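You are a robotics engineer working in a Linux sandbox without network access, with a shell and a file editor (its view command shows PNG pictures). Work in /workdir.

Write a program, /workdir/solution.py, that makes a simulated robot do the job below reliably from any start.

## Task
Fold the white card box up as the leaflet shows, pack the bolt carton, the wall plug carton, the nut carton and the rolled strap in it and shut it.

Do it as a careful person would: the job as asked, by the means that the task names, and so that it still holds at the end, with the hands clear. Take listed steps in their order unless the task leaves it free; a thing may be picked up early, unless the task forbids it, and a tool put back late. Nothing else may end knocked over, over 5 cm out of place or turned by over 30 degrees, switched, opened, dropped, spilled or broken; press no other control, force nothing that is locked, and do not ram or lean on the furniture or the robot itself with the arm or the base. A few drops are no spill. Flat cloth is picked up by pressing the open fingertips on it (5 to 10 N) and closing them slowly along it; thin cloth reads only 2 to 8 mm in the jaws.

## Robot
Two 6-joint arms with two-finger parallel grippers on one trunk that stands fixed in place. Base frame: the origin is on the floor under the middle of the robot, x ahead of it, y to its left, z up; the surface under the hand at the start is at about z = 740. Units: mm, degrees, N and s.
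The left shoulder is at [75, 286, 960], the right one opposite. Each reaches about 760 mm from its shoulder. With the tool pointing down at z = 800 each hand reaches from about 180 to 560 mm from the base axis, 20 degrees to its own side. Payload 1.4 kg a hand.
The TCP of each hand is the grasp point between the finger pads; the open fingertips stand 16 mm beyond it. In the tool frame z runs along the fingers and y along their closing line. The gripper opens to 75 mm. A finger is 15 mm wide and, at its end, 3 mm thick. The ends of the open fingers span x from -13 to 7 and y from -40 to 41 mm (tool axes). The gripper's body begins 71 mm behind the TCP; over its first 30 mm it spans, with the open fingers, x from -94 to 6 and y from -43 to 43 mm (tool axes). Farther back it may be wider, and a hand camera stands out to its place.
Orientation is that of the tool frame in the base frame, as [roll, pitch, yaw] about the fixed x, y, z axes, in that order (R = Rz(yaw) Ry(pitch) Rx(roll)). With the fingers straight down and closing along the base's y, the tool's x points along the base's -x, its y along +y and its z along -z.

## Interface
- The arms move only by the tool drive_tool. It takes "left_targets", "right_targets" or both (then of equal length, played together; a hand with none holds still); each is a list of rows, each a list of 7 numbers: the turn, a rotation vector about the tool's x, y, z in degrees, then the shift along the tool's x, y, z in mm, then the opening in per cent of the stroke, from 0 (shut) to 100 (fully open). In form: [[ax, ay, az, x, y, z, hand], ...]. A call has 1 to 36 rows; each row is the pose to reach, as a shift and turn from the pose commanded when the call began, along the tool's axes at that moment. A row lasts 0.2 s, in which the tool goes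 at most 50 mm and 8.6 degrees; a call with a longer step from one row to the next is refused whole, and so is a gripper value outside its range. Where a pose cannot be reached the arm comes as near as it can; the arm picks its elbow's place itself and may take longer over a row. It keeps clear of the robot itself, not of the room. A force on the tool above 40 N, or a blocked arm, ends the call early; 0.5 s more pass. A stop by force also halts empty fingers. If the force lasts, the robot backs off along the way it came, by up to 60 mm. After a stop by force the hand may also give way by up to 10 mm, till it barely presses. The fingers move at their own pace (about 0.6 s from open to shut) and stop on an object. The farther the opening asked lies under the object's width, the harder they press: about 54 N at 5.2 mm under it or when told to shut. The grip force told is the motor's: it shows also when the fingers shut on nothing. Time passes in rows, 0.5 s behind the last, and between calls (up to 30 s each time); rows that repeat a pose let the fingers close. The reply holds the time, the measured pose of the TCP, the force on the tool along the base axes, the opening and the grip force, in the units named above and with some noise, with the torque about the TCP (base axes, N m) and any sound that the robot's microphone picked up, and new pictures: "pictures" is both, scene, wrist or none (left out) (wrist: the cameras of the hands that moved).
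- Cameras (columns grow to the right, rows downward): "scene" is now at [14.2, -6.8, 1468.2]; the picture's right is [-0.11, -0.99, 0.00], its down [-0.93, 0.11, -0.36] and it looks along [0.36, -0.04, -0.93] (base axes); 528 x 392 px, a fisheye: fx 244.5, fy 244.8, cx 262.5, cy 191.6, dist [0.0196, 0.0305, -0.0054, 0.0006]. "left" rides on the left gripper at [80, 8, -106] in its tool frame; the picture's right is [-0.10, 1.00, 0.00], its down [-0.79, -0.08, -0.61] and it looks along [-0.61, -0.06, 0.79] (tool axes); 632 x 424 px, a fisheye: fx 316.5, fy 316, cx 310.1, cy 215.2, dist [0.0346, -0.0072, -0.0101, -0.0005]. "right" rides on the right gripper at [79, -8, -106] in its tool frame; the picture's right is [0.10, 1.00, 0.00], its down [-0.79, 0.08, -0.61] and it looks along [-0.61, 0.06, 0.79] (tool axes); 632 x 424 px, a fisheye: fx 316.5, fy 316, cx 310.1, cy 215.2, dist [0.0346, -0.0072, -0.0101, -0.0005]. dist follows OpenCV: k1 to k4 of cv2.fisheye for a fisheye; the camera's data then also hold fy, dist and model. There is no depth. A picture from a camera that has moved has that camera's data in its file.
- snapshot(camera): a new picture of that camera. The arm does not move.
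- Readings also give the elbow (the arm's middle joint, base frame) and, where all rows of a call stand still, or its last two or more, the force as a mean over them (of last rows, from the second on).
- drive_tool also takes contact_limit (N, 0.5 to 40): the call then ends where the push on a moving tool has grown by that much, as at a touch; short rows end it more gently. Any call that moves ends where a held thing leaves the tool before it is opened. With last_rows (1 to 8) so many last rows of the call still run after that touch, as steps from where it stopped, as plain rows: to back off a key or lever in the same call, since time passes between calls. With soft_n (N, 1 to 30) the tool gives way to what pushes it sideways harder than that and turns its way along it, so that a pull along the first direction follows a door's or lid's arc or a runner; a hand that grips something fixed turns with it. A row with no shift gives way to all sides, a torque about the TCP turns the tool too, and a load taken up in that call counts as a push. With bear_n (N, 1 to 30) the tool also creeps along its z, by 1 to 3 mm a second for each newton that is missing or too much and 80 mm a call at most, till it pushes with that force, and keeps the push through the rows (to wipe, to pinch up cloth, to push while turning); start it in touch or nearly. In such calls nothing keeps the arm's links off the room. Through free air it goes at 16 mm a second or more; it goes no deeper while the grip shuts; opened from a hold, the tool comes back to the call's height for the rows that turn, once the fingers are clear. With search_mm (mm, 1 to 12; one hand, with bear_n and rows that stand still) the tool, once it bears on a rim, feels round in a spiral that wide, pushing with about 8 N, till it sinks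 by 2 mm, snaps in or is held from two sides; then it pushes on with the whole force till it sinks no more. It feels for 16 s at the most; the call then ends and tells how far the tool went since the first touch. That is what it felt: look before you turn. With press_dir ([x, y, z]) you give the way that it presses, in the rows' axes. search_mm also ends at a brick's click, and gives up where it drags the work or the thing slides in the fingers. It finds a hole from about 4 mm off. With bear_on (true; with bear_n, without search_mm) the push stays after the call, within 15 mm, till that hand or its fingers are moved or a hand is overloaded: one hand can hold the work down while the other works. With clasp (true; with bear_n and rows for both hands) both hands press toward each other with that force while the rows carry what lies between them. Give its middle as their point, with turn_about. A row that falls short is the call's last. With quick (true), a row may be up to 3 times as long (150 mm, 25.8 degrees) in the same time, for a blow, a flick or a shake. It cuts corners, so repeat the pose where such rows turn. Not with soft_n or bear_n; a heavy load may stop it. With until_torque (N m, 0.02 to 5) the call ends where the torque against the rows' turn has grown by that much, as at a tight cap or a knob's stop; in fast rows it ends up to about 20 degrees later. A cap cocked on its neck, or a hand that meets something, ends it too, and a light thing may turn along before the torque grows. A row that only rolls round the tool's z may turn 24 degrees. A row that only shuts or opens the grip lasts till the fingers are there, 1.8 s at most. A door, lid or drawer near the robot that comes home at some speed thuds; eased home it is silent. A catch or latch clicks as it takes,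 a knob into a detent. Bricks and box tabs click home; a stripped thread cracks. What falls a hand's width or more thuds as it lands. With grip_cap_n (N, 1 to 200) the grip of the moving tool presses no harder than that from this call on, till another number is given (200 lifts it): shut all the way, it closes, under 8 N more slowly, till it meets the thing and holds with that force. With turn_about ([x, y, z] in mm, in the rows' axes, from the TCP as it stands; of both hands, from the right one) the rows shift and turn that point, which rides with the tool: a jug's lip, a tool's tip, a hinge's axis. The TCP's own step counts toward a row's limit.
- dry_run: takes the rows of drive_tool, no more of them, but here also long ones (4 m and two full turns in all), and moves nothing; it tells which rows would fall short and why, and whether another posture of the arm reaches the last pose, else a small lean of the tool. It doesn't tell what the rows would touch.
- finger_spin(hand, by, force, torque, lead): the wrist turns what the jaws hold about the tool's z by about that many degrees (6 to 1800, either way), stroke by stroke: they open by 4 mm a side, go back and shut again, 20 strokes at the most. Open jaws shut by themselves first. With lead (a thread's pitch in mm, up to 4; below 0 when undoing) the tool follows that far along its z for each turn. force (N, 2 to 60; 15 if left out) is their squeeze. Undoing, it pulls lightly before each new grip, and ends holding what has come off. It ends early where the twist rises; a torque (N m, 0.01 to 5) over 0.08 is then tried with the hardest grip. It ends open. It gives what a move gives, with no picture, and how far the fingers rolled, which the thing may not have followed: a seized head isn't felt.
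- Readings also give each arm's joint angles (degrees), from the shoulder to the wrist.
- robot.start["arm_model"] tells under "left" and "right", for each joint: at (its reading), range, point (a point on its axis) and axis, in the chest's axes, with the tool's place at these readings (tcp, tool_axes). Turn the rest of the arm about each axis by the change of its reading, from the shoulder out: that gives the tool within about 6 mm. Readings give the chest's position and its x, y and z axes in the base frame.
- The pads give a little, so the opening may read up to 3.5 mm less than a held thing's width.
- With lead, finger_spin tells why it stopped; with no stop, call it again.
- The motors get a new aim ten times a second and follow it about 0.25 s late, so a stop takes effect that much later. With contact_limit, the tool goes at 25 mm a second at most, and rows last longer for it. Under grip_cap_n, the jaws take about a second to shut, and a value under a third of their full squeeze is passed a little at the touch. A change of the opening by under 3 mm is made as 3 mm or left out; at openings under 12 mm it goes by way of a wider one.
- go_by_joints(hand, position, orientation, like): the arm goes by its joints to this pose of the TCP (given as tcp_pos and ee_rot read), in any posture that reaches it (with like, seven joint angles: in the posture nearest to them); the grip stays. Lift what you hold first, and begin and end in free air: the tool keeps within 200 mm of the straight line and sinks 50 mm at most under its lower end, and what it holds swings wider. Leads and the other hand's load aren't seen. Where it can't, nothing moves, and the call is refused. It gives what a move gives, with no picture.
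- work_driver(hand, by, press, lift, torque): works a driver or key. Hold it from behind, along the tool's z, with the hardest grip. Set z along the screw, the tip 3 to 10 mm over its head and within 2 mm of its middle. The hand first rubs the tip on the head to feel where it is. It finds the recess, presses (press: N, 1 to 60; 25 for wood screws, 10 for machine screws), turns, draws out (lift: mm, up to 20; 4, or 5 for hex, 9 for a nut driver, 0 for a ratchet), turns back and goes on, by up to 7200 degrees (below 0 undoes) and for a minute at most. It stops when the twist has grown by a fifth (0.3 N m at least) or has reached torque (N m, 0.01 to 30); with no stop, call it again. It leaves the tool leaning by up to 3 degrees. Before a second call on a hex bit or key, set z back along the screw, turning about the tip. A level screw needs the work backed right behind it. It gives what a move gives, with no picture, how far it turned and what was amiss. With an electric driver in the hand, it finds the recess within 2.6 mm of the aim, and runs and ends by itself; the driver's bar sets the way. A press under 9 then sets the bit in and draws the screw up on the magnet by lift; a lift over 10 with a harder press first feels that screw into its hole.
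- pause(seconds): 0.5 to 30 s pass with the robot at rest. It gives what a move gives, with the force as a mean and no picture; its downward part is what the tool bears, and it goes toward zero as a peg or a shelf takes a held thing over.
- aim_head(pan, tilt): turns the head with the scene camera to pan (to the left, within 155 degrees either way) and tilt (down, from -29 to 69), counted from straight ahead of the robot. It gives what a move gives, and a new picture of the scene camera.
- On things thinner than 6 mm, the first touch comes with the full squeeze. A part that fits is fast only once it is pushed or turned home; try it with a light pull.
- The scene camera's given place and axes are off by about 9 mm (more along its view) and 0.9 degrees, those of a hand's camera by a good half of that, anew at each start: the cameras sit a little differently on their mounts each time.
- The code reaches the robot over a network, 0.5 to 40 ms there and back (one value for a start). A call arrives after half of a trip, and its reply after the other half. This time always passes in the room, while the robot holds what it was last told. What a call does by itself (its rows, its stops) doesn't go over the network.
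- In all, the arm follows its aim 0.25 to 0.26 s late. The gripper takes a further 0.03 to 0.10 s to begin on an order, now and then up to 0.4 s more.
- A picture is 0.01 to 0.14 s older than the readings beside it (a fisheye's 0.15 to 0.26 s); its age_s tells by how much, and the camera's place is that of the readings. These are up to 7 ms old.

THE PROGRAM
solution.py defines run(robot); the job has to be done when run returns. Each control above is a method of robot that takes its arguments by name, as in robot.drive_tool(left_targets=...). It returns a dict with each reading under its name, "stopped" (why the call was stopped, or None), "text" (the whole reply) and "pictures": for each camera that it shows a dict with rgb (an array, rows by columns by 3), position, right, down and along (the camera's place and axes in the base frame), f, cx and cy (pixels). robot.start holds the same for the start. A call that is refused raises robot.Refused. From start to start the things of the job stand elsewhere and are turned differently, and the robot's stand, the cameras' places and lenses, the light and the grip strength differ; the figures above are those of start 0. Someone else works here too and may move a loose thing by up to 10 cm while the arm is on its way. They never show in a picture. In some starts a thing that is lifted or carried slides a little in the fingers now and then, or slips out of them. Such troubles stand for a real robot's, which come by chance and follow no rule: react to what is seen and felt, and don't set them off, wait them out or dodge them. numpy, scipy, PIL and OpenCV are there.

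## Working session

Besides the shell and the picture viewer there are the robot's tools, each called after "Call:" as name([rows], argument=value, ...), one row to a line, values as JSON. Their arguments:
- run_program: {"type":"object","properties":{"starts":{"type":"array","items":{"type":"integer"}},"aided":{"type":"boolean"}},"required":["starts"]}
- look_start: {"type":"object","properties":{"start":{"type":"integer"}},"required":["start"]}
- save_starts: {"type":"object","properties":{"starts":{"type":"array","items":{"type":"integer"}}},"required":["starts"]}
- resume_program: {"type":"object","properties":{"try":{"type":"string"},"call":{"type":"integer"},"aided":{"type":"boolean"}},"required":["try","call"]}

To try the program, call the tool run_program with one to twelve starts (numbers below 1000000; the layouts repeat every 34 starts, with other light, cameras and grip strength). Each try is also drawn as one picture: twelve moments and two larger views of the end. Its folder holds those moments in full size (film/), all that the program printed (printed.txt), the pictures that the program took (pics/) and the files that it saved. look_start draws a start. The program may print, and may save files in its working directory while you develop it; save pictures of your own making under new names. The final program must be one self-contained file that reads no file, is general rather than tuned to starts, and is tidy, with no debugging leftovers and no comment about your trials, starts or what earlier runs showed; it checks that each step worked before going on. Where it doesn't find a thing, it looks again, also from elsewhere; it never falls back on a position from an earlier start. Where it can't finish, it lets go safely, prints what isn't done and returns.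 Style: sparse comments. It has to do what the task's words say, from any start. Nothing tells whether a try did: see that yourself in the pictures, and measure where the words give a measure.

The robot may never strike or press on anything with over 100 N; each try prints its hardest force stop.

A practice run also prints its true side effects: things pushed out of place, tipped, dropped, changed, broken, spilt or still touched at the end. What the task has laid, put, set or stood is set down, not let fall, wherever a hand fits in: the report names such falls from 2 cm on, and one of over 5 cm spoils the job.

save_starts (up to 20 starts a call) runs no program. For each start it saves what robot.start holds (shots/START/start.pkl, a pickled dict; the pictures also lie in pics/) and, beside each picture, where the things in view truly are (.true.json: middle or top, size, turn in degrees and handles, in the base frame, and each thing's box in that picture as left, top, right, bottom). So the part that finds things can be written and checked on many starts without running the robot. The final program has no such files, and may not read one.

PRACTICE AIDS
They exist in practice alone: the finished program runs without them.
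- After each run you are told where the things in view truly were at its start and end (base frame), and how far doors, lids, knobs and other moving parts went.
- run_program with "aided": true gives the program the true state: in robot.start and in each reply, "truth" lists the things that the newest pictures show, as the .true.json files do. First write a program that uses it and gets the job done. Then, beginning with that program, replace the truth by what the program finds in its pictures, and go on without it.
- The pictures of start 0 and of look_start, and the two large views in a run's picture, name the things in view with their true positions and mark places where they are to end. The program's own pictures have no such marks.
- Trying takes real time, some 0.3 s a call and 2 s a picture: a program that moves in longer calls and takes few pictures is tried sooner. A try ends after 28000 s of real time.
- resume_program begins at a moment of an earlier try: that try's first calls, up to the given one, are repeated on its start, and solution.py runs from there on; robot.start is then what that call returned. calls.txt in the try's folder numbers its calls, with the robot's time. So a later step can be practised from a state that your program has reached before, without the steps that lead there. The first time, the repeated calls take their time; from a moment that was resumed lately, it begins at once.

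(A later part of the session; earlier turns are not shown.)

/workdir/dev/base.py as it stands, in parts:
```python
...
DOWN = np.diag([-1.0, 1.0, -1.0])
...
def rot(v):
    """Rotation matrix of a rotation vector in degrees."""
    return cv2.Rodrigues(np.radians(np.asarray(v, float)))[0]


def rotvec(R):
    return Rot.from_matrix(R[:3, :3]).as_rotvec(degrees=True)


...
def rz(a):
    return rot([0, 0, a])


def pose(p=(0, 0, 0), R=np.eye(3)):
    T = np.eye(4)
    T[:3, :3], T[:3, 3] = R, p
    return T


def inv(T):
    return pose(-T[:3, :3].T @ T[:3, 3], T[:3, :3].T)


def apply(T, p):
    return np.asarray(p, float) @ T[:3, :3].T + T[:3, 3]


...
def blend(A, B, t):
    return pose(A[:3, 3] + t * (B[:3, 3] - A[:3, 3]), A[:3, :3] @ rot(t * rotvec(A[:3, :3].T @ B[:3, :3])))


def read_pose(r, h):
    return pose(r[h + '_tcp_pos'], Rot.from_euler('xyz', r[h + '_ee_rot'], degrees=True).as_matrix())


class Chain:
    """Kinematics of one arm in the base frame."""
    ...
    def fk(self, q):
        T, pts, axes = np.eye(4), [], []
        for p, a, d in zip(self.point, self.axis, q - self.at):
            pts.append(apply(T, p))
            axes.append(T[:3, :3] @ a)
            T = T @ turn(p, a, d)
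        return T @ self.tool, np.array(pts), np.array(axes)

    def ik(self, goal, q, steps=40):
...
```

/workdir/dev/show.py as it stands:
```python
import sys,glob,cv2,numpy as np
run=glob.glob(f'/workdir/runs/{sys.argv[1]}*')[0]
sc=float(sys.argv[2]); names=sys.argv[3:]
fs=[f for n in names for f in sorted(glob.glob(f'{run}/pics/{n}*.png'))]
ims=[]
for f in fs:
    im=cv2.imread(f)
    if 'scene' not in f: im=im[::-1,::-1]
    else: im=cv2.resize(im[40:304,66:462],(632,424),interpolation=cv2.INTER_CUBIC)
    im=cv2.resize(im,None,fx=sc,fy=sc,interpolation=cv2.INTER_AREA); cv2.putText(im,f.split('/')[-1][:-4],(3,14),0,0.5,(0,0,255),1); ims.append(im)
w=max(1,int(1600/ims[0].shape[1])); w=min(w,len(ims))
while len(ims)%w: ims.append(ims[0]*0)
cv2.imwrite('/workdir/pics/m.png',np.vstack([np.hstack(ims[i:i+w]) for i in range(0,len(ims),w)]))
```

```bash
cd /workdir; cat > dev/arm.py <<'E'


TIP = np.array([0.0, 0.0, 16.0])
STROKE = 75.0


def aim(lean, heading, camera):
    """Tool axes: leaning from straight down toward heading, with the camera's side toward the azimuth `camera`."""
    return rot(rz(heading) @ [0, -lean, 0]) @ rz(camera - 180) @ DOWN


def place(p, R, point=TIP):
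    """Tool pose that puts its `point` at p."""
    return pose(np.asarray(p, float) - R @ point, R)


class Arm:
    """One arm. Poses given to it are true ones; `zero` holds the errors of its joint readings."""

    def __init__(self, bot, h):
        self.bot, self.h = bot, h
        self.chain = Chain(bot.now, h)
        self.cmd = read_pose(bot.now, h)
        self.zero = np.zeros(6)
        self.bias = np.zeros(6)
        self.goal = self.cmd
        self.opening = min(STROKE, bot.now[h + '_opening'])

    @property
    def joints(self):
        return np.array(self.bot.now[self.h + '_joint angles'])[self.chain.k]

    @property
    def tool(self):
        q = self.joints
        return self.chain.fk(q + self.zero)[0] @ inv(self.chain.fk(q)[0]) @ read_pose(self.bot.now, self.h)

    @property
    def force(self):
        return np.array(self.bot.now.get(self.h + '_mean force', self.bot.now[self.h + '_wrist_force']))

    def rows(self, path, step, still):
        rows, q, last, was = [], self.joints + self.zero, self.cmd, self.opening
        for item in path:
            T, gap = item if isinstance(item, tuple) else (item, was)
            q, miss = self.chain.ik(pose(T[:3, 3] + self.bias[:3], rot(self.bias[3:]) @ T[:3, :3]), q)
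            if miss > 2:
                print('   ik short', self.h, round(miss), q)
            G = self.chain.fk(q - self.zero)[0]
            D = inv(last) @ G
            n = int(max(np.linalg.norm(D[:3, 3]) / step, np.linalg.norm(rotvec(D)) / 7.5)) + 1
            rows += [(blend(last, G, (i + 1) / n), was + (gap - was) * (i + 1) / n) for i in range(n)]
            last, was, self.goal = G, gap, T
        return rows + rows[-1:] * still

    def move(self, path, opening=None, step=35, still=0, **options):
        """Drives through the poses, each alone or paired with an opening. False if the arm was stopped."""
        if opening is not None:
            self.opening = opening
        rows = self.rows(path if isinstance(path, list) else [path], step, still)
        for i in range(0, len(rows), 36):
            part = [(inv(self.cmd) @ G, gap) for G, gap in rows[i:i + 36]]
            targets = [[*rotvec(E), *E[:3, 3], float(np.clip(100 * gap / STROKE, 0, 100))] for E, gap in part]
            reply = self.bot.call('drive_tool', **{self.h + '_targets': targets}, **options)
            self.cmd, self.opening = rows[i + len(part) - 1]
            if reply['stopped'] or 'reach' in reply['text']:
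                print('   STOP', self.h, reply['text'][:400])
                self.cmd, self.goal, self.bias = read_pose(reply, self.h), self.tool, np.zeros(6)
                return False
        return True

    def error(self, point=TIP):
        T = self.tool
        return np.r_[apply(self.goal, point) - apply(T, point), rotvec(self.goal @ inv(T))]

    def trim(self, gain=(1, 1, 1), cap=25, point=TIP):
        """Adds what the soft joints fell short by to the commands that follow."""
        e = self.error(point)
        e[3:] *= 0.5
        shift = e[:3] * gain + np.cross(np.radians(e[3:]), -self.goal[:3, :3] @ point)
        self.bias = np.clip(self.bias + np.r_[shift, e[3:]], -np.repeat([cap, 4], 3), np.repeat([cap, 4], 3))

    def settle(self, tol=1.0, tries=4, gain=(1, 1, 1), cap=25, point=TIP):
        for _ in range(tries):
            if np.linalg.norm(self.error(point)[:3] * gain) < tol:
                break
            self.trim(gain, cap, point)
            self.move(self.goal)
E
cat > dev/devbot.py <<'E'


import pickle, os
np.set_printoptions(suppress=True, linewidth=190, precision=1)
DQ = {'left': np.array([-0.66, -0.3, 0.79, 0.38, 0.57, -0.74]), 'right': np.array([0.34, -0.22, 0.41, -0.55, 1.15, -1.62])}
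SHORT = {'left side': 'near', 'right side': 'far', 'left front ear': 'nf', 'right front ear': 'ff', 'left back ear': 'nb', 'right back ear': 'fb', 'front wall': 'wall', 'wall top': 'top', 'inner wall': 'inner', 'back wall': 'back', 'lid': 'lid', 'lid flap': 'flap', 'left lid wing': 'nw', 'right lid wing': 'fw'}
class Bot:
    def __init__(s, robot, start=0):
        s.robot = robot; s.n = 0; s.log = []
        s.now = dict(robot.start)
        s0 = pickle.load(open(f'/workdir/shots/{start}/start.pkl', 'rb'))
        s.now['arm_model'] = s0['arm_model']; s.now['chest position'] = s0['chest position']
        s.left, s.right = Arm(s, 'left'), Arm(s, 'right')
        s.ang = {}; s.B = np.eye(4); s.things = {}
        for a in (s.left, s.right): a.zero = DQ[a.h]; a.goal = a.tool
    def resume(s, run, n):
        st = pickle.load(open(f'/workdir/runs/{run}/state.pkl', 'rb'))
        s.n = n; s.B, s.ang = st[n]['B'], st[n]['ang']; s.now.update(st[n]['now'])
        for a in (s.left, s.right): a.cmd, a.goal, a.bias, a.opening = st[n][a.h]
        s.states = {k: v for k, v in st.items() if k <= n}
    states = {}
    def keep(s):
        s.states[s.n] = dict(B=s.B, ang=dict(s.ang), now={k: v for k, v in s.now.items() if k not in ('pictures', 'truth')}, **{a.h: (a.cmd, a.goal, a.bias.copy(), a.opening) for a in (s.left, s.right)})
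    def mark(s, name):
        s.keep(); print(f'== {name}: call {s.n}')
        pickle.dump(s.states, open('state.pkl', 'wb')); pickle.dump(s.log, open('log.pkl', 'wb'))
    def call(s, name, **k):
        r = getattr(s.robot, name)(**k); s.n += 1
        if name != 'snapshot':
            s.now = {k: v for k, v in s.now.items() if 'mean' not in k}
        s.now.update(r)
        for l in r['text'].split('\n'):
            if 'sound' in l.lower() or 'heard' in l: print('   SOUND', l)
        if r.get('pictures'): s.log.append(dict(n=s.n, now=dict(s.now)))
        return r
    def look(s, say='', cams=('scene',)):
        new = {}; th = {}
        for c in cams:
            for t in s.call('snapshot', camera=c).get('truth', []):
                th[t['name']] = t
                if 'now' in t: new[SHORT.get(t['name'][15:], t['name'])] = t['now']
        s.ang.update(new); s.things.update(th); b = th.get('white card box')
        if b:
            yaw = b['yaw']
            ax = [t['axis'] for n, t in th.items() if n[15:] in ('front wall', 'back wall', 'lid', 'inner wall')]
            s.B = pose([*b['centre'][:2], 740], rz(yaw))
        print(f'  [{s.n}] look', say, b and (b['centre'], b['yaw'], b['tilt']), ' '.join(f'{k}={v:.0f}' for k, v in new.items() if abs(v) > 0.7))
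    def say(s, a, what='', point=TIP):
        T = inv(s.B) @ a.tool
        print(f'  [{s.n}]', a.h[0], what, 'at', apply(T, point), 'want', apply(inv(s.B) @ a.goal, point), 'bias', a.bias[:3], 'F', a.force, 'op', s.now[a.h + '_opening'])
    def at(s, p, R, point=TIP): return s.B @ place(p, R, point)
E
cat > dev/exp3.py <<'E'

def hold(b, a, p, R, opening, depth=13):
    a.bias[:] = 0
    a.move([b.at([*p, 80], R), b.at([*p, 14], R)], opening)
    a.settle(1.5)
    a.move(b.at([*p, 3], R), step=10)
    a.move(b.at([*p, 3 - depth], R), step=6)
    b.say(a, 'hold')

def run(robot):
    b = Bot(robot); L, Rt = b.left, b.right
    b.B = pose([452, 74, 740], rz(-4.1))
    R = aim(0, 0, 180)
    hold(b, L, [0, 30], R, 75, 7)
    g = L.goal; B1 = pose([400, 150, 740], rz(0))
    L.move(B1 @ inv(b.B) @ g, step=12)
    L.settle(2, gain=(1, 1, 0)); b.say(L, 'dragged')
    L.bias[:] = 0
    L.move(pose([0, 0, 60]) @ L.tool)
    b.look('drag', ('scene', 'left'))
    L.move(b.at([120, 40, 130], aim(0, 0, 90)))
    Rh = aim(25, 52, -38)
    Rt.move(b.at([-20, -200, 150], Rh), 0)
    hold(b, Rt, [20, -30], Rh, 0, 15)
    b.look('held', ('scene', 'left', 'right'))
    b.mark('held')
    # open gripper, outer finger
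    R = aim(5, 180, 90); P = np.array([0, 37.5, 16]) 
    if (R @ P)[0] < 0: P[1] *= -1
    V = 20
    L.move([b.at([166, V, 60], R, P), b.at([166, V, 10], R, P)], 75); L.settle(1, point=P); b.say(L, 'above', P)
    L.move(b.at([166, V, -4], R, P), step=6); b.say(L, 'down', P)
    for u, z in ((158, -3), (152, -2), (146, -1), (140, 0), (140, 5), (139, 10), (138, 16), (136, 22), (132, 30), (125, 38)):
        L.move(b.at([u, V, z], R, P), step=4); b.say(L, '', P)
        if z > 0: b.look('', ('left',))
    b.mark('end')
E
cat > dev/mk.sh <<'E'
#!/bin/sh
cd /workdir; cat dev/base.py dev/arm.py dev/devbot.py "$@" > solution.py
E
chmod +x dev/mk.sh; dev/mk.sh dev/exp3.py
cat > dev/fake.py <<'E'
"""Kinematic stand-in for the robot, to check reach offline."""
import sys,pickle,os,numpy as np
sys.path.insert(0,'/workdir')
import solution as S
from scipy.spatial.transform import Rotation as Rot
class Fake:
    class Refused(Exception): pass
    def __init__(s,n=0):
        s.start=pickle.load(open(f'/workdir/shots/{n}/start.pkl','rb')); s.r=dict(s.start); s.r['text']=''; s.r['pictures']={}; s.r['stopped']=None
        s.ch={h:S.Chain(s.start,h) for h in S.HANDS}; s.q={h:s.ch[h].at for h in S.HANDS}; s.cmd={h:S.read_pose(s.r,h) for h in S.HANDS}
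        s.r['truth']=[dict(name='white card box',centre=[400,150,741],yaw=0,tilt=0)]
    def drive_tool(s,**k):
        for h in S.HANDS:
            rows=k.get(h+'_targets')
            if not rows: continue
            assert len(rows)<=36,len(rows)
            A=s.cmd[h]
            for w in rows:
                T=A@S.pose(w[3:6],S.rot(w[:3])); s.q[h],e=s.ch[h].ik(T,s.q[h])
            s.cmd[h]=T; s.r=dict(s.r)
            s.r[h+'_tcp_pos']=T[:3,3]; s.r[h+'_ee_rot']=Rot.from_matrix(T[:3,:3]).as_euler('xyz',degrees=True); s.r[h+'_joint angles']=np.insert(s.q[h],2,0)
        return s.r
    def __getattr__(s,n): return lambda **k:s.r
if __name__=='__main__':
    os.makedirs('/tmp/fk',exist_ok=True); os.chdir('/tmp/fk')
    F=Fake(); old=S.Bot.resume
    def res(b,run,n):
        old(b,run,n)
        for a in (b.left,b.right): F.cmd[a.h]=a.cmd; F.q[a.h]=a.joints
        F.r.update(b.now); F.r['pictures']={}
        F.r['truth']=[dict(name='white card box',centre=[*b.B[:2,3],741],yaw=np.degrees(np.arctan2(b.B[1,0],b.B[0,0])),tilt=0)]
    S.Bot.resume=res
    if len(sys.argv)<2: S.Bot.say=lambda *a,**k:None
    S.run(F)
E
python3 dev/fake.py | grep -v look
```

```text
== held: call 15
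== end: call 33
```

Call:
run_program(starts=[0], aided=true)

```text
start 0: the program ran to its end; ended at 44 s after 49 calls; force stops 1, the hardest at 40 N; side effects: fittings box is still touched; picture: runs/014_start0/film.png
truly, at the start (base frame, mm): white card box middle [452.0, 74.0, 741.0], turned -4.0 degrees; bolt carton middle [624.0, -226.0, 763.0], turned -79.0 degrees; white card box inside top [453.0, 76.0, 743.0], turned -4.0 degrees; wall plug carton middle [557.0, -260.0, 763.0], turned -79.0 degrees; nut carton middle [476.0, -225.0, 763.0], turned -79.0 degrees; rolled strap middle [431.0, -311.0, 763.0], turned -79.0 degrees; white card box left side middle [325.0, 84.0, 741.0], turned to 0.0 degrees (shut 90.0, open 0.0); white card box left front ear middle [318.0, -19.0, 741.0], turned to -0.0 degrees (shut 90.0, open 0.0); white card box left back ear middle [332.0, 186.0, 741.0], turned to 0.0 degrees (shut 90.0, open 0.0); wax tin middle [420.0, -415.0, 761.0], turned -90.0 degrees; white card box inner wall middle [441.0, -88.0, 741.0], turned to -0.0 degrees (shut 90.0, open 0.0); fittings board middle [522.0, -247.0, 746.0], turned -79.0 degrees; white card box wall top middle [443.0, -58.0, 741.0], turned to -0.0 degrees (shut 90.0, open 0.0); white card box front wall middle [445.0, -29.0, 741.0], turned to -0.0 degrees (shut 90.0, open 0.0); wax pad middle [380.0, -488.0, 750.0], turned -90.0 degrees; white card box back wall middle [460.0, 178.0, 741.0], turned to -0.0 degrees (shut 90.0, open 0.0)
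truly, at the end (base frame, mm): white card box middle [410.0, 142.0, 741.0], turned -4.0 degrees; bolt carton middle [624.0, -226.0, 763.0], turned -79.0 degrees; white card box inside top [410.0, 144.0, 743.0], turned -4.0 degrees; wall plug carton middle [557.0, -260.0, 763.0], turned -79.0 degrees; rolled strap middle [431.0, -311.0, 763.0], turned -79.0 degrees; white card box right side middle [538.0, 134.0, 742.0], turned to 0.9 degrees (shut 90.0, open 0.0); white card box front wall middle [403.0, 39.0, 742.0], turned to 0.0 degrees (shut 90.0, open 0.0); white card box wall top middle [401.0, 9.0, 742.0], turned to 0.0 degrees (shut 90.0, open 0.0); white card box right back ear middle [544.0, 236.0, 742.0], turned to 0.2 degrees (shut 90.0, open 0.0); white card box inner wall middle [399.0, -20.0, 742.0], turned to 0.0 degrees (shut 90.0, open 0.0); white card box right front ear middle [531.0, 31.0, 742.0], turned to 0.0 degrees (shut 90.0, open 0.0); white card box back wall middle [417.0, 245.0, 741.0], turned to 0.0 degrees (shut 90.0, open 0.0); white card box left side middle [282.0, 151.0, 742.0], turned to 0.2 degrees (shut 90.0, open 0.0); white card box left front ear middle [275.0, 49.0, 742.0], turned to -0.0 degrees (shut 90.0, open 0.0); white card box right lid wing middle [540.0, 339.0, 742.0], turned to 0.0 degrees (shut 90.0, open 0.0); white card box left back ear middle [289.0, 253.0, 742.0], turned to 0.1 degrees (shut 90.0, open 0.0)
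truly, parts that move: white card box left side turns from 90 (shut) to 0 (open) degrees: 0 at the start, 0 to 0.2 on the way, 0.2 at the end; white card box left front ear turns from 90 (shut) to 0 (open) degrees: -0 at the start, -0 to -0 on the way, -0 at the end; white card box left back ear turns from 90 (shut) to 0 (open) degrees: 0 at the start, 0 to 0.1 on the way, 0.1 at the end; white card box inner wall turns from 90 (shut) to 0 (open) degrees: -0 at the start, -0 to -0 on the way, 0 at the end; white card box wall top turns from 90 (shut) to 0 (open) degrees: -0 at the start, -0 to -0 on the way, 0 at the end; white card box front wall turns from 90 (shut) to 0 (open) degrees: -0 at the start, -0 to -0 on the way, 0 at the end; white card box back wall turns from 90 (shut) to 0 (open) degrees: -0 at the start, -0 to 0.1 on the way, 0 at the end; white card box right side turns from 90 (shut) to 0 (open) degrees: 0 at the start, 0 to 1.8 on the way, 0.9 at the end
  [7] l hold at [ 0.4 29.   2.5] want [ 0. 30. -4.] bias [ 1.3 -2.4  3.4] F [-2.6  1.5  1. ] op 75.0
  [12] l dragged at [-64.7 104.8   1.6] want [-59.4 102.   -4. ] bias [-10.8   4.6   3.4] F [0.3 0.6 4. ] op 74.8
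  [15] look drag ([403.0, 137.0, 741.0], -4.0, 0) 
  [24] r hold at [ 27.  -25.7   2.1] want [ 20. -30. -12.] bias [2.8 1.6 5. ] F [-6.3 -4.8 14.4] op 0.0
  [27] look held ([408.0, 141.0, 741.0], -4.0, 0) 
== held: call 27
   ik short left 6 [ 21.5  81.3   9.3  88.   88.5 -72.6]
   ik short left 7 [ 21.5  87.3   8.1  88.   88.5 -72.6]
  [32] l above at [167.2  19.9  11.7] want [166.  20.  10.] bias [ 1.7 -1.7  2. ] F [ 0.  -0.4 -0.6] op 75.0
  [33] l down at [167.9  19.    4.5] want [166.  20.  -4.] bias [ 1.7 -1.7  2. ] F [-2.5  0.1  3.5] op 75.0
   STOP left clock: 34.4
left_tcp_pos: [541.2, 142.1, 762.8]
left_ee_rot: [-176.0, 0.6, 85.9]
left_wrist_force: [-1.9, 0.5, 1.0]
left_wrist_torque: [-0.03, -0.03, 0.02]
left_opening: 75.0
left_grasp_force: 0.0
left_joint angles: [22.3, 82.4, 0.0, 19.6, 81.6, 88.2, -71.9]
left_elbow: [321.0, 193.1, 995.1]
right_tcp_pos: [424.0, 104.9, 755.8]
right_ee_rot: [-152.8, 0.3, -43.9]
right_wrist_force: [-2.0, 0.0, 7.9]
  [34] l  at [167.8  18.7   3.8] want [167.8  18.7   3.8] bias [0. 0. 0.] F [-1.9  0.5  1. ] op 75.0
  [35] l  at [152.9  21.6  -1.3] want [152.  20.  -2.] bias [0. 0. 0.] F [ 2.4 -1.   7.3] op 75.0
  [36] l  at [151.6  20.7  -0.8] want [146.  20.  -1.] bias [0. 0. 0.] F [-1.8  0.5  0.5] op 75.0
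  [37] l  at [149.8  20.4  -0.5] want [140.  20.   0.] bias [0. 0. 0.] F [ 6.  -1.2  3.7] op 75.0
  [38] l  at [149.9  20.3   1.4] want [140.  20.   5.] bias [0. 0. 0.] F [ 0.9  1.5 -1. ] op 75.0
  [39] look  ([410.0, 142.0, 741.0], -4.0, 0) far=2
  [40] l  at [138.8  21.1   5.2] want [139.  20.  10.] bias [0. 0. 0.] F [-1.   0.3 -0.9] op 75.0
  [41] look  ([410.0, 142.0, 741.0], -4.0, 0) far=1
  [42] l  at [135.6  22.6   8.2] want [138.  20.  16.] bias [0. 0. 0.] F [ 2.1 -0.8 -0.1] op 75.0
  [43] look  ([410.0, 142.0, 741.0], -4.0, 0) far=1
  [44] l  at [133.8  22.   14.7] want [136.  20.  22.] bias [0. 0. 0.] F [ 4.1 -1.3 -1.4] op 75.0
  [45] look  ([410.0, 142.0, 741.0], -4.0, 0) far=1
  [46] l  at [129.8  22.1  23.2] want [132.  20.  30.] bias [0. 0. 0.] F [ 4.1 -1.3 -0.9] op 75.0
  [47] look  ([410.0, 142.0, 741.0], -4.0, 0) far=1
  [48] l  at [119.1  22.4  32.6] want [125.  20.  38.] bias [0. 0. 0.] F [ 4.  -2.  -0.6] op 75.0
  [49] look  ([410.0, 142.0, 741.0], -4.0, 0) far=1
== end: call 49
```

```bash
cd /workdir; sed -n 30,38p runs/014_start0/calls.txt; sed -i "s/reply\['text'\]\[:400\]/reply['stopped'], [l for l in reply['text'].split('\\\\n') if 'reach' in l]/" dev/arm.py; grep -n STOP dev/arm.py; python3 dev/show.py 014 0.8 039_left 041_left 025_scene 027_right
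```

```text
30 30.7 s drive_tool
31 31.6 s drive_tool
32 32.3 s drive_tool
33 33.5 s drive_tool
34 34.4 s drive_tool
35 36.1 s drive_tool
36 37.4 s drive_tool
37 38.3 s drive_tool
38 39.2 s drive_tool
67:                print('   STOP', self.h, reply['stopped'], [l for l in reply['text'].split('\n') if 'reach' in l])Traceback (most recent call last):
  File "/workdir/dev/show.py", line 11, in <module>
    w=max(1,int(1600/ims[0].shape[1])); w=min(w,len(ims))
                     ~~~^^^
IndexError: list index out of range
```

View /workdir/pics/m.png

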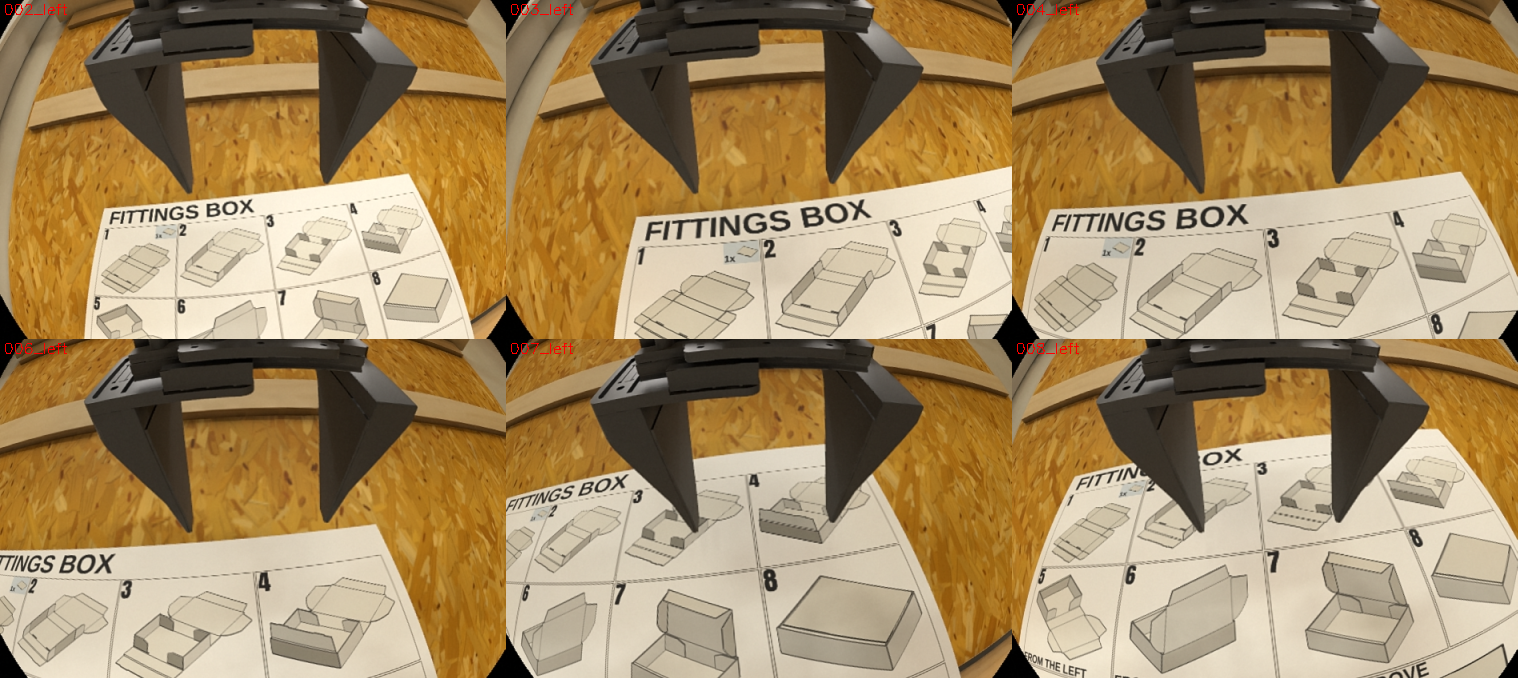

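```bash
cd /workdir; ls runs/014_start0/pics | grep png | tr '\n' ' '; python3 - <<'E'
import pickle
L=pickle.load(open('runs/014_start0/log.pkl','rb'))
print([ (l['n'],list(l['now']['pictures'])) for l in L])
S=pickle.load(open('runs/014_start0/state.pkl','rb'))
print(S[27]['now']['text'])
E
```

```text
000_left.png 000_right.png 000_scene.png 016_scene.png 017_left.png 029_scene.png 030_left.png 031_right.png 045_left.png 047_left.png 049_left.png 051_left.png 053_left.png 056_left.png [(14, ['scene']), (15, ['left']), (25, ['scene']), (26, ['left']), (27, ['right']), (39, ['left']), (41, ['left']), (43, ['left']), (45, ['left']), (47, ['left']), (49, ['left'])]
taken
```

```bash
cd /workdir; cat > dev/show.py <<'E'
"""show.py RUN scale n1 n2 ... : pictures of a try by call number (a-b for ranges)"""
import sys,glob,cv2,pickle,numpy as np
run=sorted(glob.glob(f'/workdir/runs/{sys.argv[1]}*'))[0]
sc=float(sys.argv[2]); L=pickle.load(open(run+'/log.pkl','rb'))
ims=[]
for a in sys.argv[3:]:
  only=a[-1] if a[-1] in 'lrs' else ''
  r=[int(x) for x in a.rstrip('lrs').split('-')]
  for l in L:
    if r[0]<=l['n']<=r[-1]:
      for c,p in l['now']['pictures'].items():
        if only and c[0]!=only: continue
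        im=p['rgb'][...,::-1]
        im=im[::-1,::-1] if c!='scene' else cv2.resize(im[30:206,110:374],(632,424),interpolation=cv2.INTER_CUBIC)
        im=cv2.resize(np.ascontiguousarray(im),None,fx=sc,fy=sc,interpolation=cv2.INTER_AREA); cv2.putText(im,f"{l['n']} {c}",(3,14),0,0.5,(0,0,255),1); ims.append(im)
w=max(1,int(1600/ims[0].shape[1])); w=min(w,len(ims))
while len(ims)%w: ims.append(ims[0]*0)
cv2.imwrite('/workdir/pics/m.png',np.vstack([np.hstack(ims[i:i+w]) for i in range(0,len(ims),w)]))
E
python3 dev/show.py 014 0.8 25-41 49
```

```text
(no output)
```

View /workdir/pics/m.png

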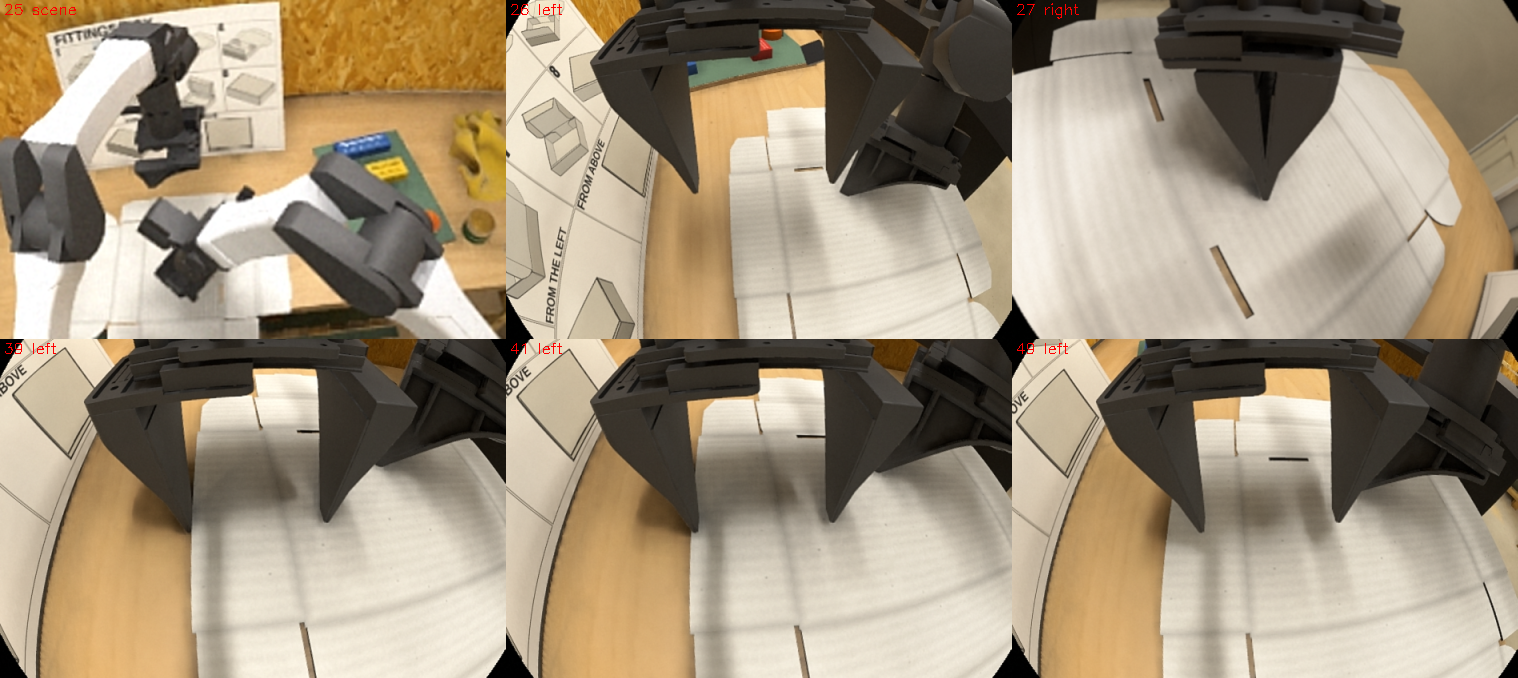

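```bash
cd /workdir; python3 - <<'E'
import re
s=open('dev/devbot.py').read()
s=s.replace("        if r.get('pictures'): s.log.append(dict(n=s.n, now=dict(s.now)))","        s.log.append(dict(n=s.n, name=name, args=k, now=dict(s.now, pictures=r.get('pictures') or {}), cmd={a.h: a.cmd for a in (s.left, s.right)}))")
open('dev/devbot.py','w').write(s)
E
cat > dev/exp4.py <<'E'

def run(robot):
    b = Bot(robot); L, Rt = b.left, b.right
    b.resume('014_start0', 27)
    R = aim(5, 180, 90); P = np.array([0, 37.5, 16]) 
    if (R @ P)[0] < 0: P[1] *= -1
    V = 20
    L.move([b.at([166, V, 60], R, P), b.at([166, V, 10], R, P)], 75); L.settle(1, point=P); b.say(L, 'above', P)
    L.move(b.at([166, V, -4], R, P), step=6); b.say(L, 'down', P)
    b.look('', ('left',))
    for u, z in ((158, -3), (152, -2), (146, -2), (140, -2), (134,-2),(128,-2), (128, 5), (128, 10), (128, 16), (126, 22), (122, 30), (115, 38)):
        L.move(b.at([u, V, z], R, P), step=4); b.say(L, '', P)
        if u<130: b.look('', ('left',))
    b.mark('end')
E
dev/mk.sh dev/exp4.py; python3 dev/fake.py | grep -v look
```

```text
   ik short left 6 [ 21.5  81.3   9.3  88.   88.5 -72.6]
   ik short left 7 [ 21.5  87.3   8.1  88.   88.5 -72.6]
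== end: call 51
```

Call:
resume_program(try="014_start0", call=27, aided=true)

```text
start 0: the program ran to its end; ended at 45 s after 26 calls; force stops 0; side effects: fittings box is still touched; picture: runs/015_start0/film.png
truly, at the start (base frame, mm): white card box middle [452.0, 74.0, 741.0], turned -4.0 degrees; bolt carton middle [624.0, -226.0, 763.0], turned -79.0 degrees; white card box inside top [453.0, 76.0, 743.0], turned -4.0 degrees; wall plug carton middle [557.0, -260.0, 763.0], turned -79.0 degrees; nut carton middle [476.0, -225.0, 763.0], turned -79.0 degrees; rolled strap middle [431.0, -311.0, 763.0], turned -79.0 degrees; white card box left side middle [325.0, 84.0, 741.0], turned to 0.0 degrees (shut 90.0, open 0.0); white card box left front ear middle [318.0, -19.0, 741.0], turned to -0.0 degrees (shut 90.0, open 0.0); white card box left back ear middle [332.0, 186.0, 741.0], turned to 0.0 degrees (shut 90.0, open 0.0); wax tin middle [420.0, -415.0, 761.0], turned -90.0 degrees; white card box inner wall middle [441.0, -88.0, 741.0], turned to -0.0 degrees (shut 90.0, open 0.0); fittings board middle [522.0, -247.0, 746.0], turned -79.0 degrees; white card box wall top middle [443.0, -58.0, 741.0], turned to -0.0 degrees (shut 90.0, open 0.0); white card box front wall middle [445.0, -29.0, 741.0], turned to -0.0 degrees (shut 90.0, open 0.0); wax pad middle [380.0, -488.0, 750.0], turned -90.0 degrees; white card box back wall middle [460.0, 178.0, 741.0], turned to -0.0 degrees (shut 90.0, open 0.0)
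truly, at the end (base frame, mm): white card box middle [409.0, 142.0, 741.0], turned -4.0 degrees; bolt carton middle [624.0, -226.0, 763.0], turned -79.0 degrees; white card box inside top [410.0, 144.0, 743.0], turned -4.0 degrees; wall plug carton middle [557.0, -260.0, 763.0], turned -79.0 degrees; rolled strap middle [431.0, -311.0, 763.0], turned -79.0 degrees; white card box right side middle [537.0, 134.0, 741.0], turned to 0.0 degrees (shut 90.0, open 0.0); white card box front wall middle [403.0, 39.0, 741.0], turned to 0.0 degrees (shut 90.0, open 0.0); white card box wall top middle [401.0, 9.0, 742.0], turned to 0.0 degrees (shut 90.0, open 0.0); white card box right back ear middle [544.0, 236.0, 742.0], turned to 0.2 degrees (shut 90.0, open 0.0); white card box back wall middle [416.0, 245.0, 741.0], turned to 0.0 degrees (shut 90.0, open 0.0); white card box inner wall middle [399.0, -20.0, 742.0], turned to 0.0 degrees (shut 90.0, open 0.0); white card box right front ear middle [530.0, 31.0, 741.0], turned to 0.0 degrees (shut 90.0, open 0.0); white card box left side middle [282.0, 151.0, 742.0], turned to 0.2 degrees (shut 90.0, open 0.0); white card box left front ear middle [275.0, 48.0, 742.0], turned to -0.0 degrees (shut 90.0, open 0.0); white card box right lid wing middle [540.0, 338.0, 742.0], turned to 0.0 degrees (shut 90.0, open 0.0); white card box left back ear middle [289.0, 253.0, 742.0], turned to 0.1 degrees (shut 90.0, open 0.0)
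truly, parts that move: white card box left side turns from 90 (shut) to 0 (open) degrees: 0 at the start, 0 to 0.2 on the way, 0.2 at the end; white card box left front ear turns from 90 (shut) to 0 (open) degrees: -0 at the start, -0 to -0 on the way, -0 at the end; white card box left back ear turns from 90 (shut) to 0 (open) degrees: 0 at the start, 0 to 0.1 on the way, 0.1 at the end; white card box inner wall turns from 90 (shut) to 0 (open) degrees: -0 at the start, -0 to -0 on the way, 0 at the end; white card box wall top turns from 90 (shut) to 0 (open) degrees: -0 at the start, -0 to -0 on the way, 0 at the end; white card box front wall turns from 90 (shut) to 0 (open) degrees: -0 at the start, -0 to -0 on the way, 0 at the end; white card box back wall turns from 90 (shut) to 0 (open) degrees: -0 at the start, -0 to 0.1 on the way, 0 at the end; white card box right side turns from 90 (shut) to 0 (open) degrees: 0 at the start, 0 to 7.5 on the way, 0 at the end
   ik short left 6 [ 21.5  81.3   9.3  88.   88.5 -72.6]
   ik short left 7 [ 21.5  87.3   8.1  88.   88.5 -72.6]
   ik short left 3 [ 21.6  87.    9.   88.   88.2 -72.5]
  [32] l above at [166.2  19.2  10.6] want [166.  20.  10.] bias [-2.1 -0.3 -1.1] F [-0.3 -0.1  1.6] op 75.0
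  [33] l down at [160.9  21.5  -0.9] want [166.  20.  -4.] bias [-2.1 -0.3 -1.1] F [ 0.6 -0.7  8. ] op 74.8
  [34] look  ([409.0, 142.0, 741.0], -4.0, 0) 
  [35] l  at [152.9  21.5  -3.7] want [158.  20.  -3.] bias [-2.1 -0.3 -1.1] F [ 2.2 -1.2  3.6] op 74.8
  [36] l  at [155.2  20.2  -0.6] want [152.  20.  -2.] bias [-2.1 -0.3 -1.1] F [ 3.8 -1.3  5.3] op 75.0
  [37] l  at [154.6  19.9  -0.6] want [146.  20.  -2.] bias [-2.1 -0.3 -1.1] F [ 4.7 -1.5  3.7] op 75.0
  [38] l  at [150.8  19.5  -0.7] want [140.  20.  -2.] bias [-2.1 -0.3 -1.1] F [ 6.3 -1.1  3.8] op 75.0
  [39] l  at [148.6  19.5   0. ] want [134.  20.  -2.] bias [-2.1 -0.3 -1.1] F [ 7.9 -2.2  3.3] op 74.8
  [40] l  at [148.3  19.2   1.4] want [128.  20.  -2.] bias [-2.1 -0.3 -1.1] F [ 8.3 -0.6  4.4] op 74.8
  [41] look  ([409.0, 142.0, 741.0], -4.0, 0) far=3
  [42] l  at [148.4  19.1   2.8] want [128.  20.   5.] bias [-2.1 -0.3 -1.1] F [ 7.5 -0.7 -2. ] op 75.0
  [43] look  ([409.0, 142.0, 741.0], -4.0, 0) far=3
  [44] l  at [148.1  18.8   7.4] want [128.  20.  10.] bias [-2.1 -0.3 -1.1] F [ 8.4 -0.6 -2.7] op 75.0
  [45] look  ([409.0, 142.0, 741.0], -4.0, 0) far=8
  [46] l  at [129.9  19.9  12.4] want [128.  20.  16.] bias [-2.1 -0.3 -1.1] F [ 3.8 -2.  -1.3] op 75.0
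  [47] look  ([409.0, 142.0, 741.0], -4.0, 0) 
  [48] l  at [125.8  20.2  18. ] want [126.  20.  22.] bias [-2.1 -0.3 -1.1] F [ 3.1 -0.8 -0.7] op 75.0
  [49] look  ([409.0, 142.0, 741.0], -4.0, 0) 
  [50] l  at [121.2  19.9  25.8] want [122.  20.  30.] bias [-2.1 -0.3 -1.1] F [ 4.1 -1.2 -0.3] op 75.0
  [51] look  ([409.0, 142.0, 741.0], -4.0, 0) 
  [52] l  at [112.4  21.2  34.8] want [115.  20.  38.] bias [-2.1 -0.3 -1.1] F [ 2.8 -1.4 -0.9] op 75.0
  [53] look  ([409.0, 142.0, 741.0], -4.0, 0) 
== end: call 53
```

```bash
cd /workdir; python3 - <<'E'
import pickle,sys,numpy as np,cv2
sys.path.insert(0,'dev')
np.set_printoptions(suppress=True,linewidth=190,precision=1)
L=pickle.load(open('runs/015_start0/log.pkl','rb'))
for l in L:
    if l['name']=='drive_tool':
        n=l['now']; print(l['n'],n['clock'],np.array(n['left_joint angles']),np.array(n['left_tcp_pos']),np.array(n['left_ee_rot']),n['left_wrist_torque'],np.array(n['right_wrist_force']))
ims=[]
for l in L:
    if l['now']['pictures'] and l['n'] in (34,41,43,45,47):
        im=l['now']['pictures']['left']['rgb'][::-1,::-1,::-1]
        ims.append(cv2.resize(np.ascontiguousarray(255*(im[190:270,205:265]/255.)**0.6).astype('uint8'),None,fx=5,fy=5,interpolation=cv2.INTER_CUBIC))
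cv2.imwrite('pics/m.png',np.hstack(ims))
E
```

```text
28 29.1 [ 22.1  82.3   0.   17.2  82.3  88.4 -71.9] [548.2 141.8 773.3] [-177.8    0.9   86.1] [0.01, -0.03, -0.01] [-4.4 -3.6 10.7]
29 29.9 [ 22.2  77.5   0.   29.2  79.5  88.1 -71.9] [527.7 148.5 766. ] [-173.6   -0.1   86.1] [0.03, 0.0, 0.02] [-3.1 -2.5 10.7]
30 30.7 [ 22.2  82.    0.   18.5  81.9  87.9 -71.9] [544.9 140.9 769.9] [-177.     1.2   86. ] [-0.01, -0.04, 0.0] [-2.7 -2.5 10.2]
31 31.4 [ 22.2  82.4   0.   18.2  83.3  87.9 -71.9] [539.8 142.9 768.3] [-175.6    0.8   86.1] [0.03, -0.01, 0.01] [-3.2 -2.8  9.5]
32 32.1 [ 22.2  82.3   0.   18.1  83.4  87.9 -71.9] [539.7 142.8 769.8] [-175.7    0.8   86. ] [0.04, -0.06, 0.0] [-3.6 -2.2 10.8]
33 33.2 [ 22.2  81.8   0.   21.9  81.4  88.2 -71.8] [535.1 145.2 758.9] [-174.6    0.1   86. ] [-0.06, -0.27, -0.02] [-3.7 -2.5 10.3]
35 34.2 [ 22.3  76.3   0.   33.6  75.3  88.2 -71.8] [528.5 146.7 756.2] [-174.5    0.1   85.9] [-0.05, -0.17, -0.01] [-3.3 -2.1 10.7]
36 35.3 [ 22.5  73.1   0.   39.4  70.9  88.4 -71.8] [530.3 145.4 758.2] [-176.3    0.5   85.8] [-0.09, -0.15, 0.04] [-3.  -1.7 10.5]
37 36.2 [ 22.6  70.2   0.   45.3  66.5  88.5 -71.8] [529.4 145.3 757.5] [-177.6    0.7   85.6] [-0.07, -0.18, 0.01] [-3.4 -2.4 10.2]
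38 37.2 [ 22.9  68.4   0.   49.   64.4  88.8 -71.8] [525.6 145.3 757.2] [-177.9    0.6   85.4] [-0.02, -0.1, 0.05] [-2.6 -2.5 11.1]
39 38.1 [ 23.   66.4   0.   52.8  61.9  88.8 -71.7] [523.3 145.5 757.5] [-178.6    0.8   85.3] [0.01, 0.15, 0.05] [-4.  -3.1 11.1]
40 39.0 [ 23.1  64.7   0.   56.   59.2  89.2 -71.7] [522.7 145.3 758.1] [-179.8    0.8   85.2] [-0.01, 0.21, 0.07] [-3.7 -3.6 12.2]
42 39.9 [ 23.1  64.5   0.   56.1  59.3  89.2 -71.7] [522.8 145.2 759.5] [-179.9    0.8   85.2] [0.03, -0.05, 0.06] [-4.8 -2.6 12.2]
44 40.9 [ 23.1  64.    0.   56.   59.8  89.2 -71.7] [522.5 145.  764.1] [-179.9    0.8   85.1] [0.04, -0.05, 0.05] [-4.3 -2.7 13.1]
46 41.8 [ 23.3  63.3   0.   55.8  64.5  88.2 -71.2] [505.5 147.1 771.4] [-176.     0.6   85.5] [0.01, -0.05, -0.01] [-3.5 -2.2  9.8]
48 42.8 [ 23.4  62.4   0.   56.3  65.5  88.  -71.1] [501.6 147.7 777.4] [-175.4    0.6   85.6] [0.02, 0.01, -0.06] [-3.3 -2.1 10.6]
50 43.9 [ 23.6  60.6   0.   57.9  65.7  87.9 -70.9] [497.1 147.7 785.3] [-175.3    0.5   85.6] [0.01, -0.03, -0.01] [-3.2 -3.6 10.8]
52 45.0 [ 23.8  57.9   0.   61.   65.8  87.9 -70.7] [488.6 149.6 794.5] [-174.9    0.4   85.6] [0.03, 0.0, -0.02] [-3.4 -2.3 11.2]
```

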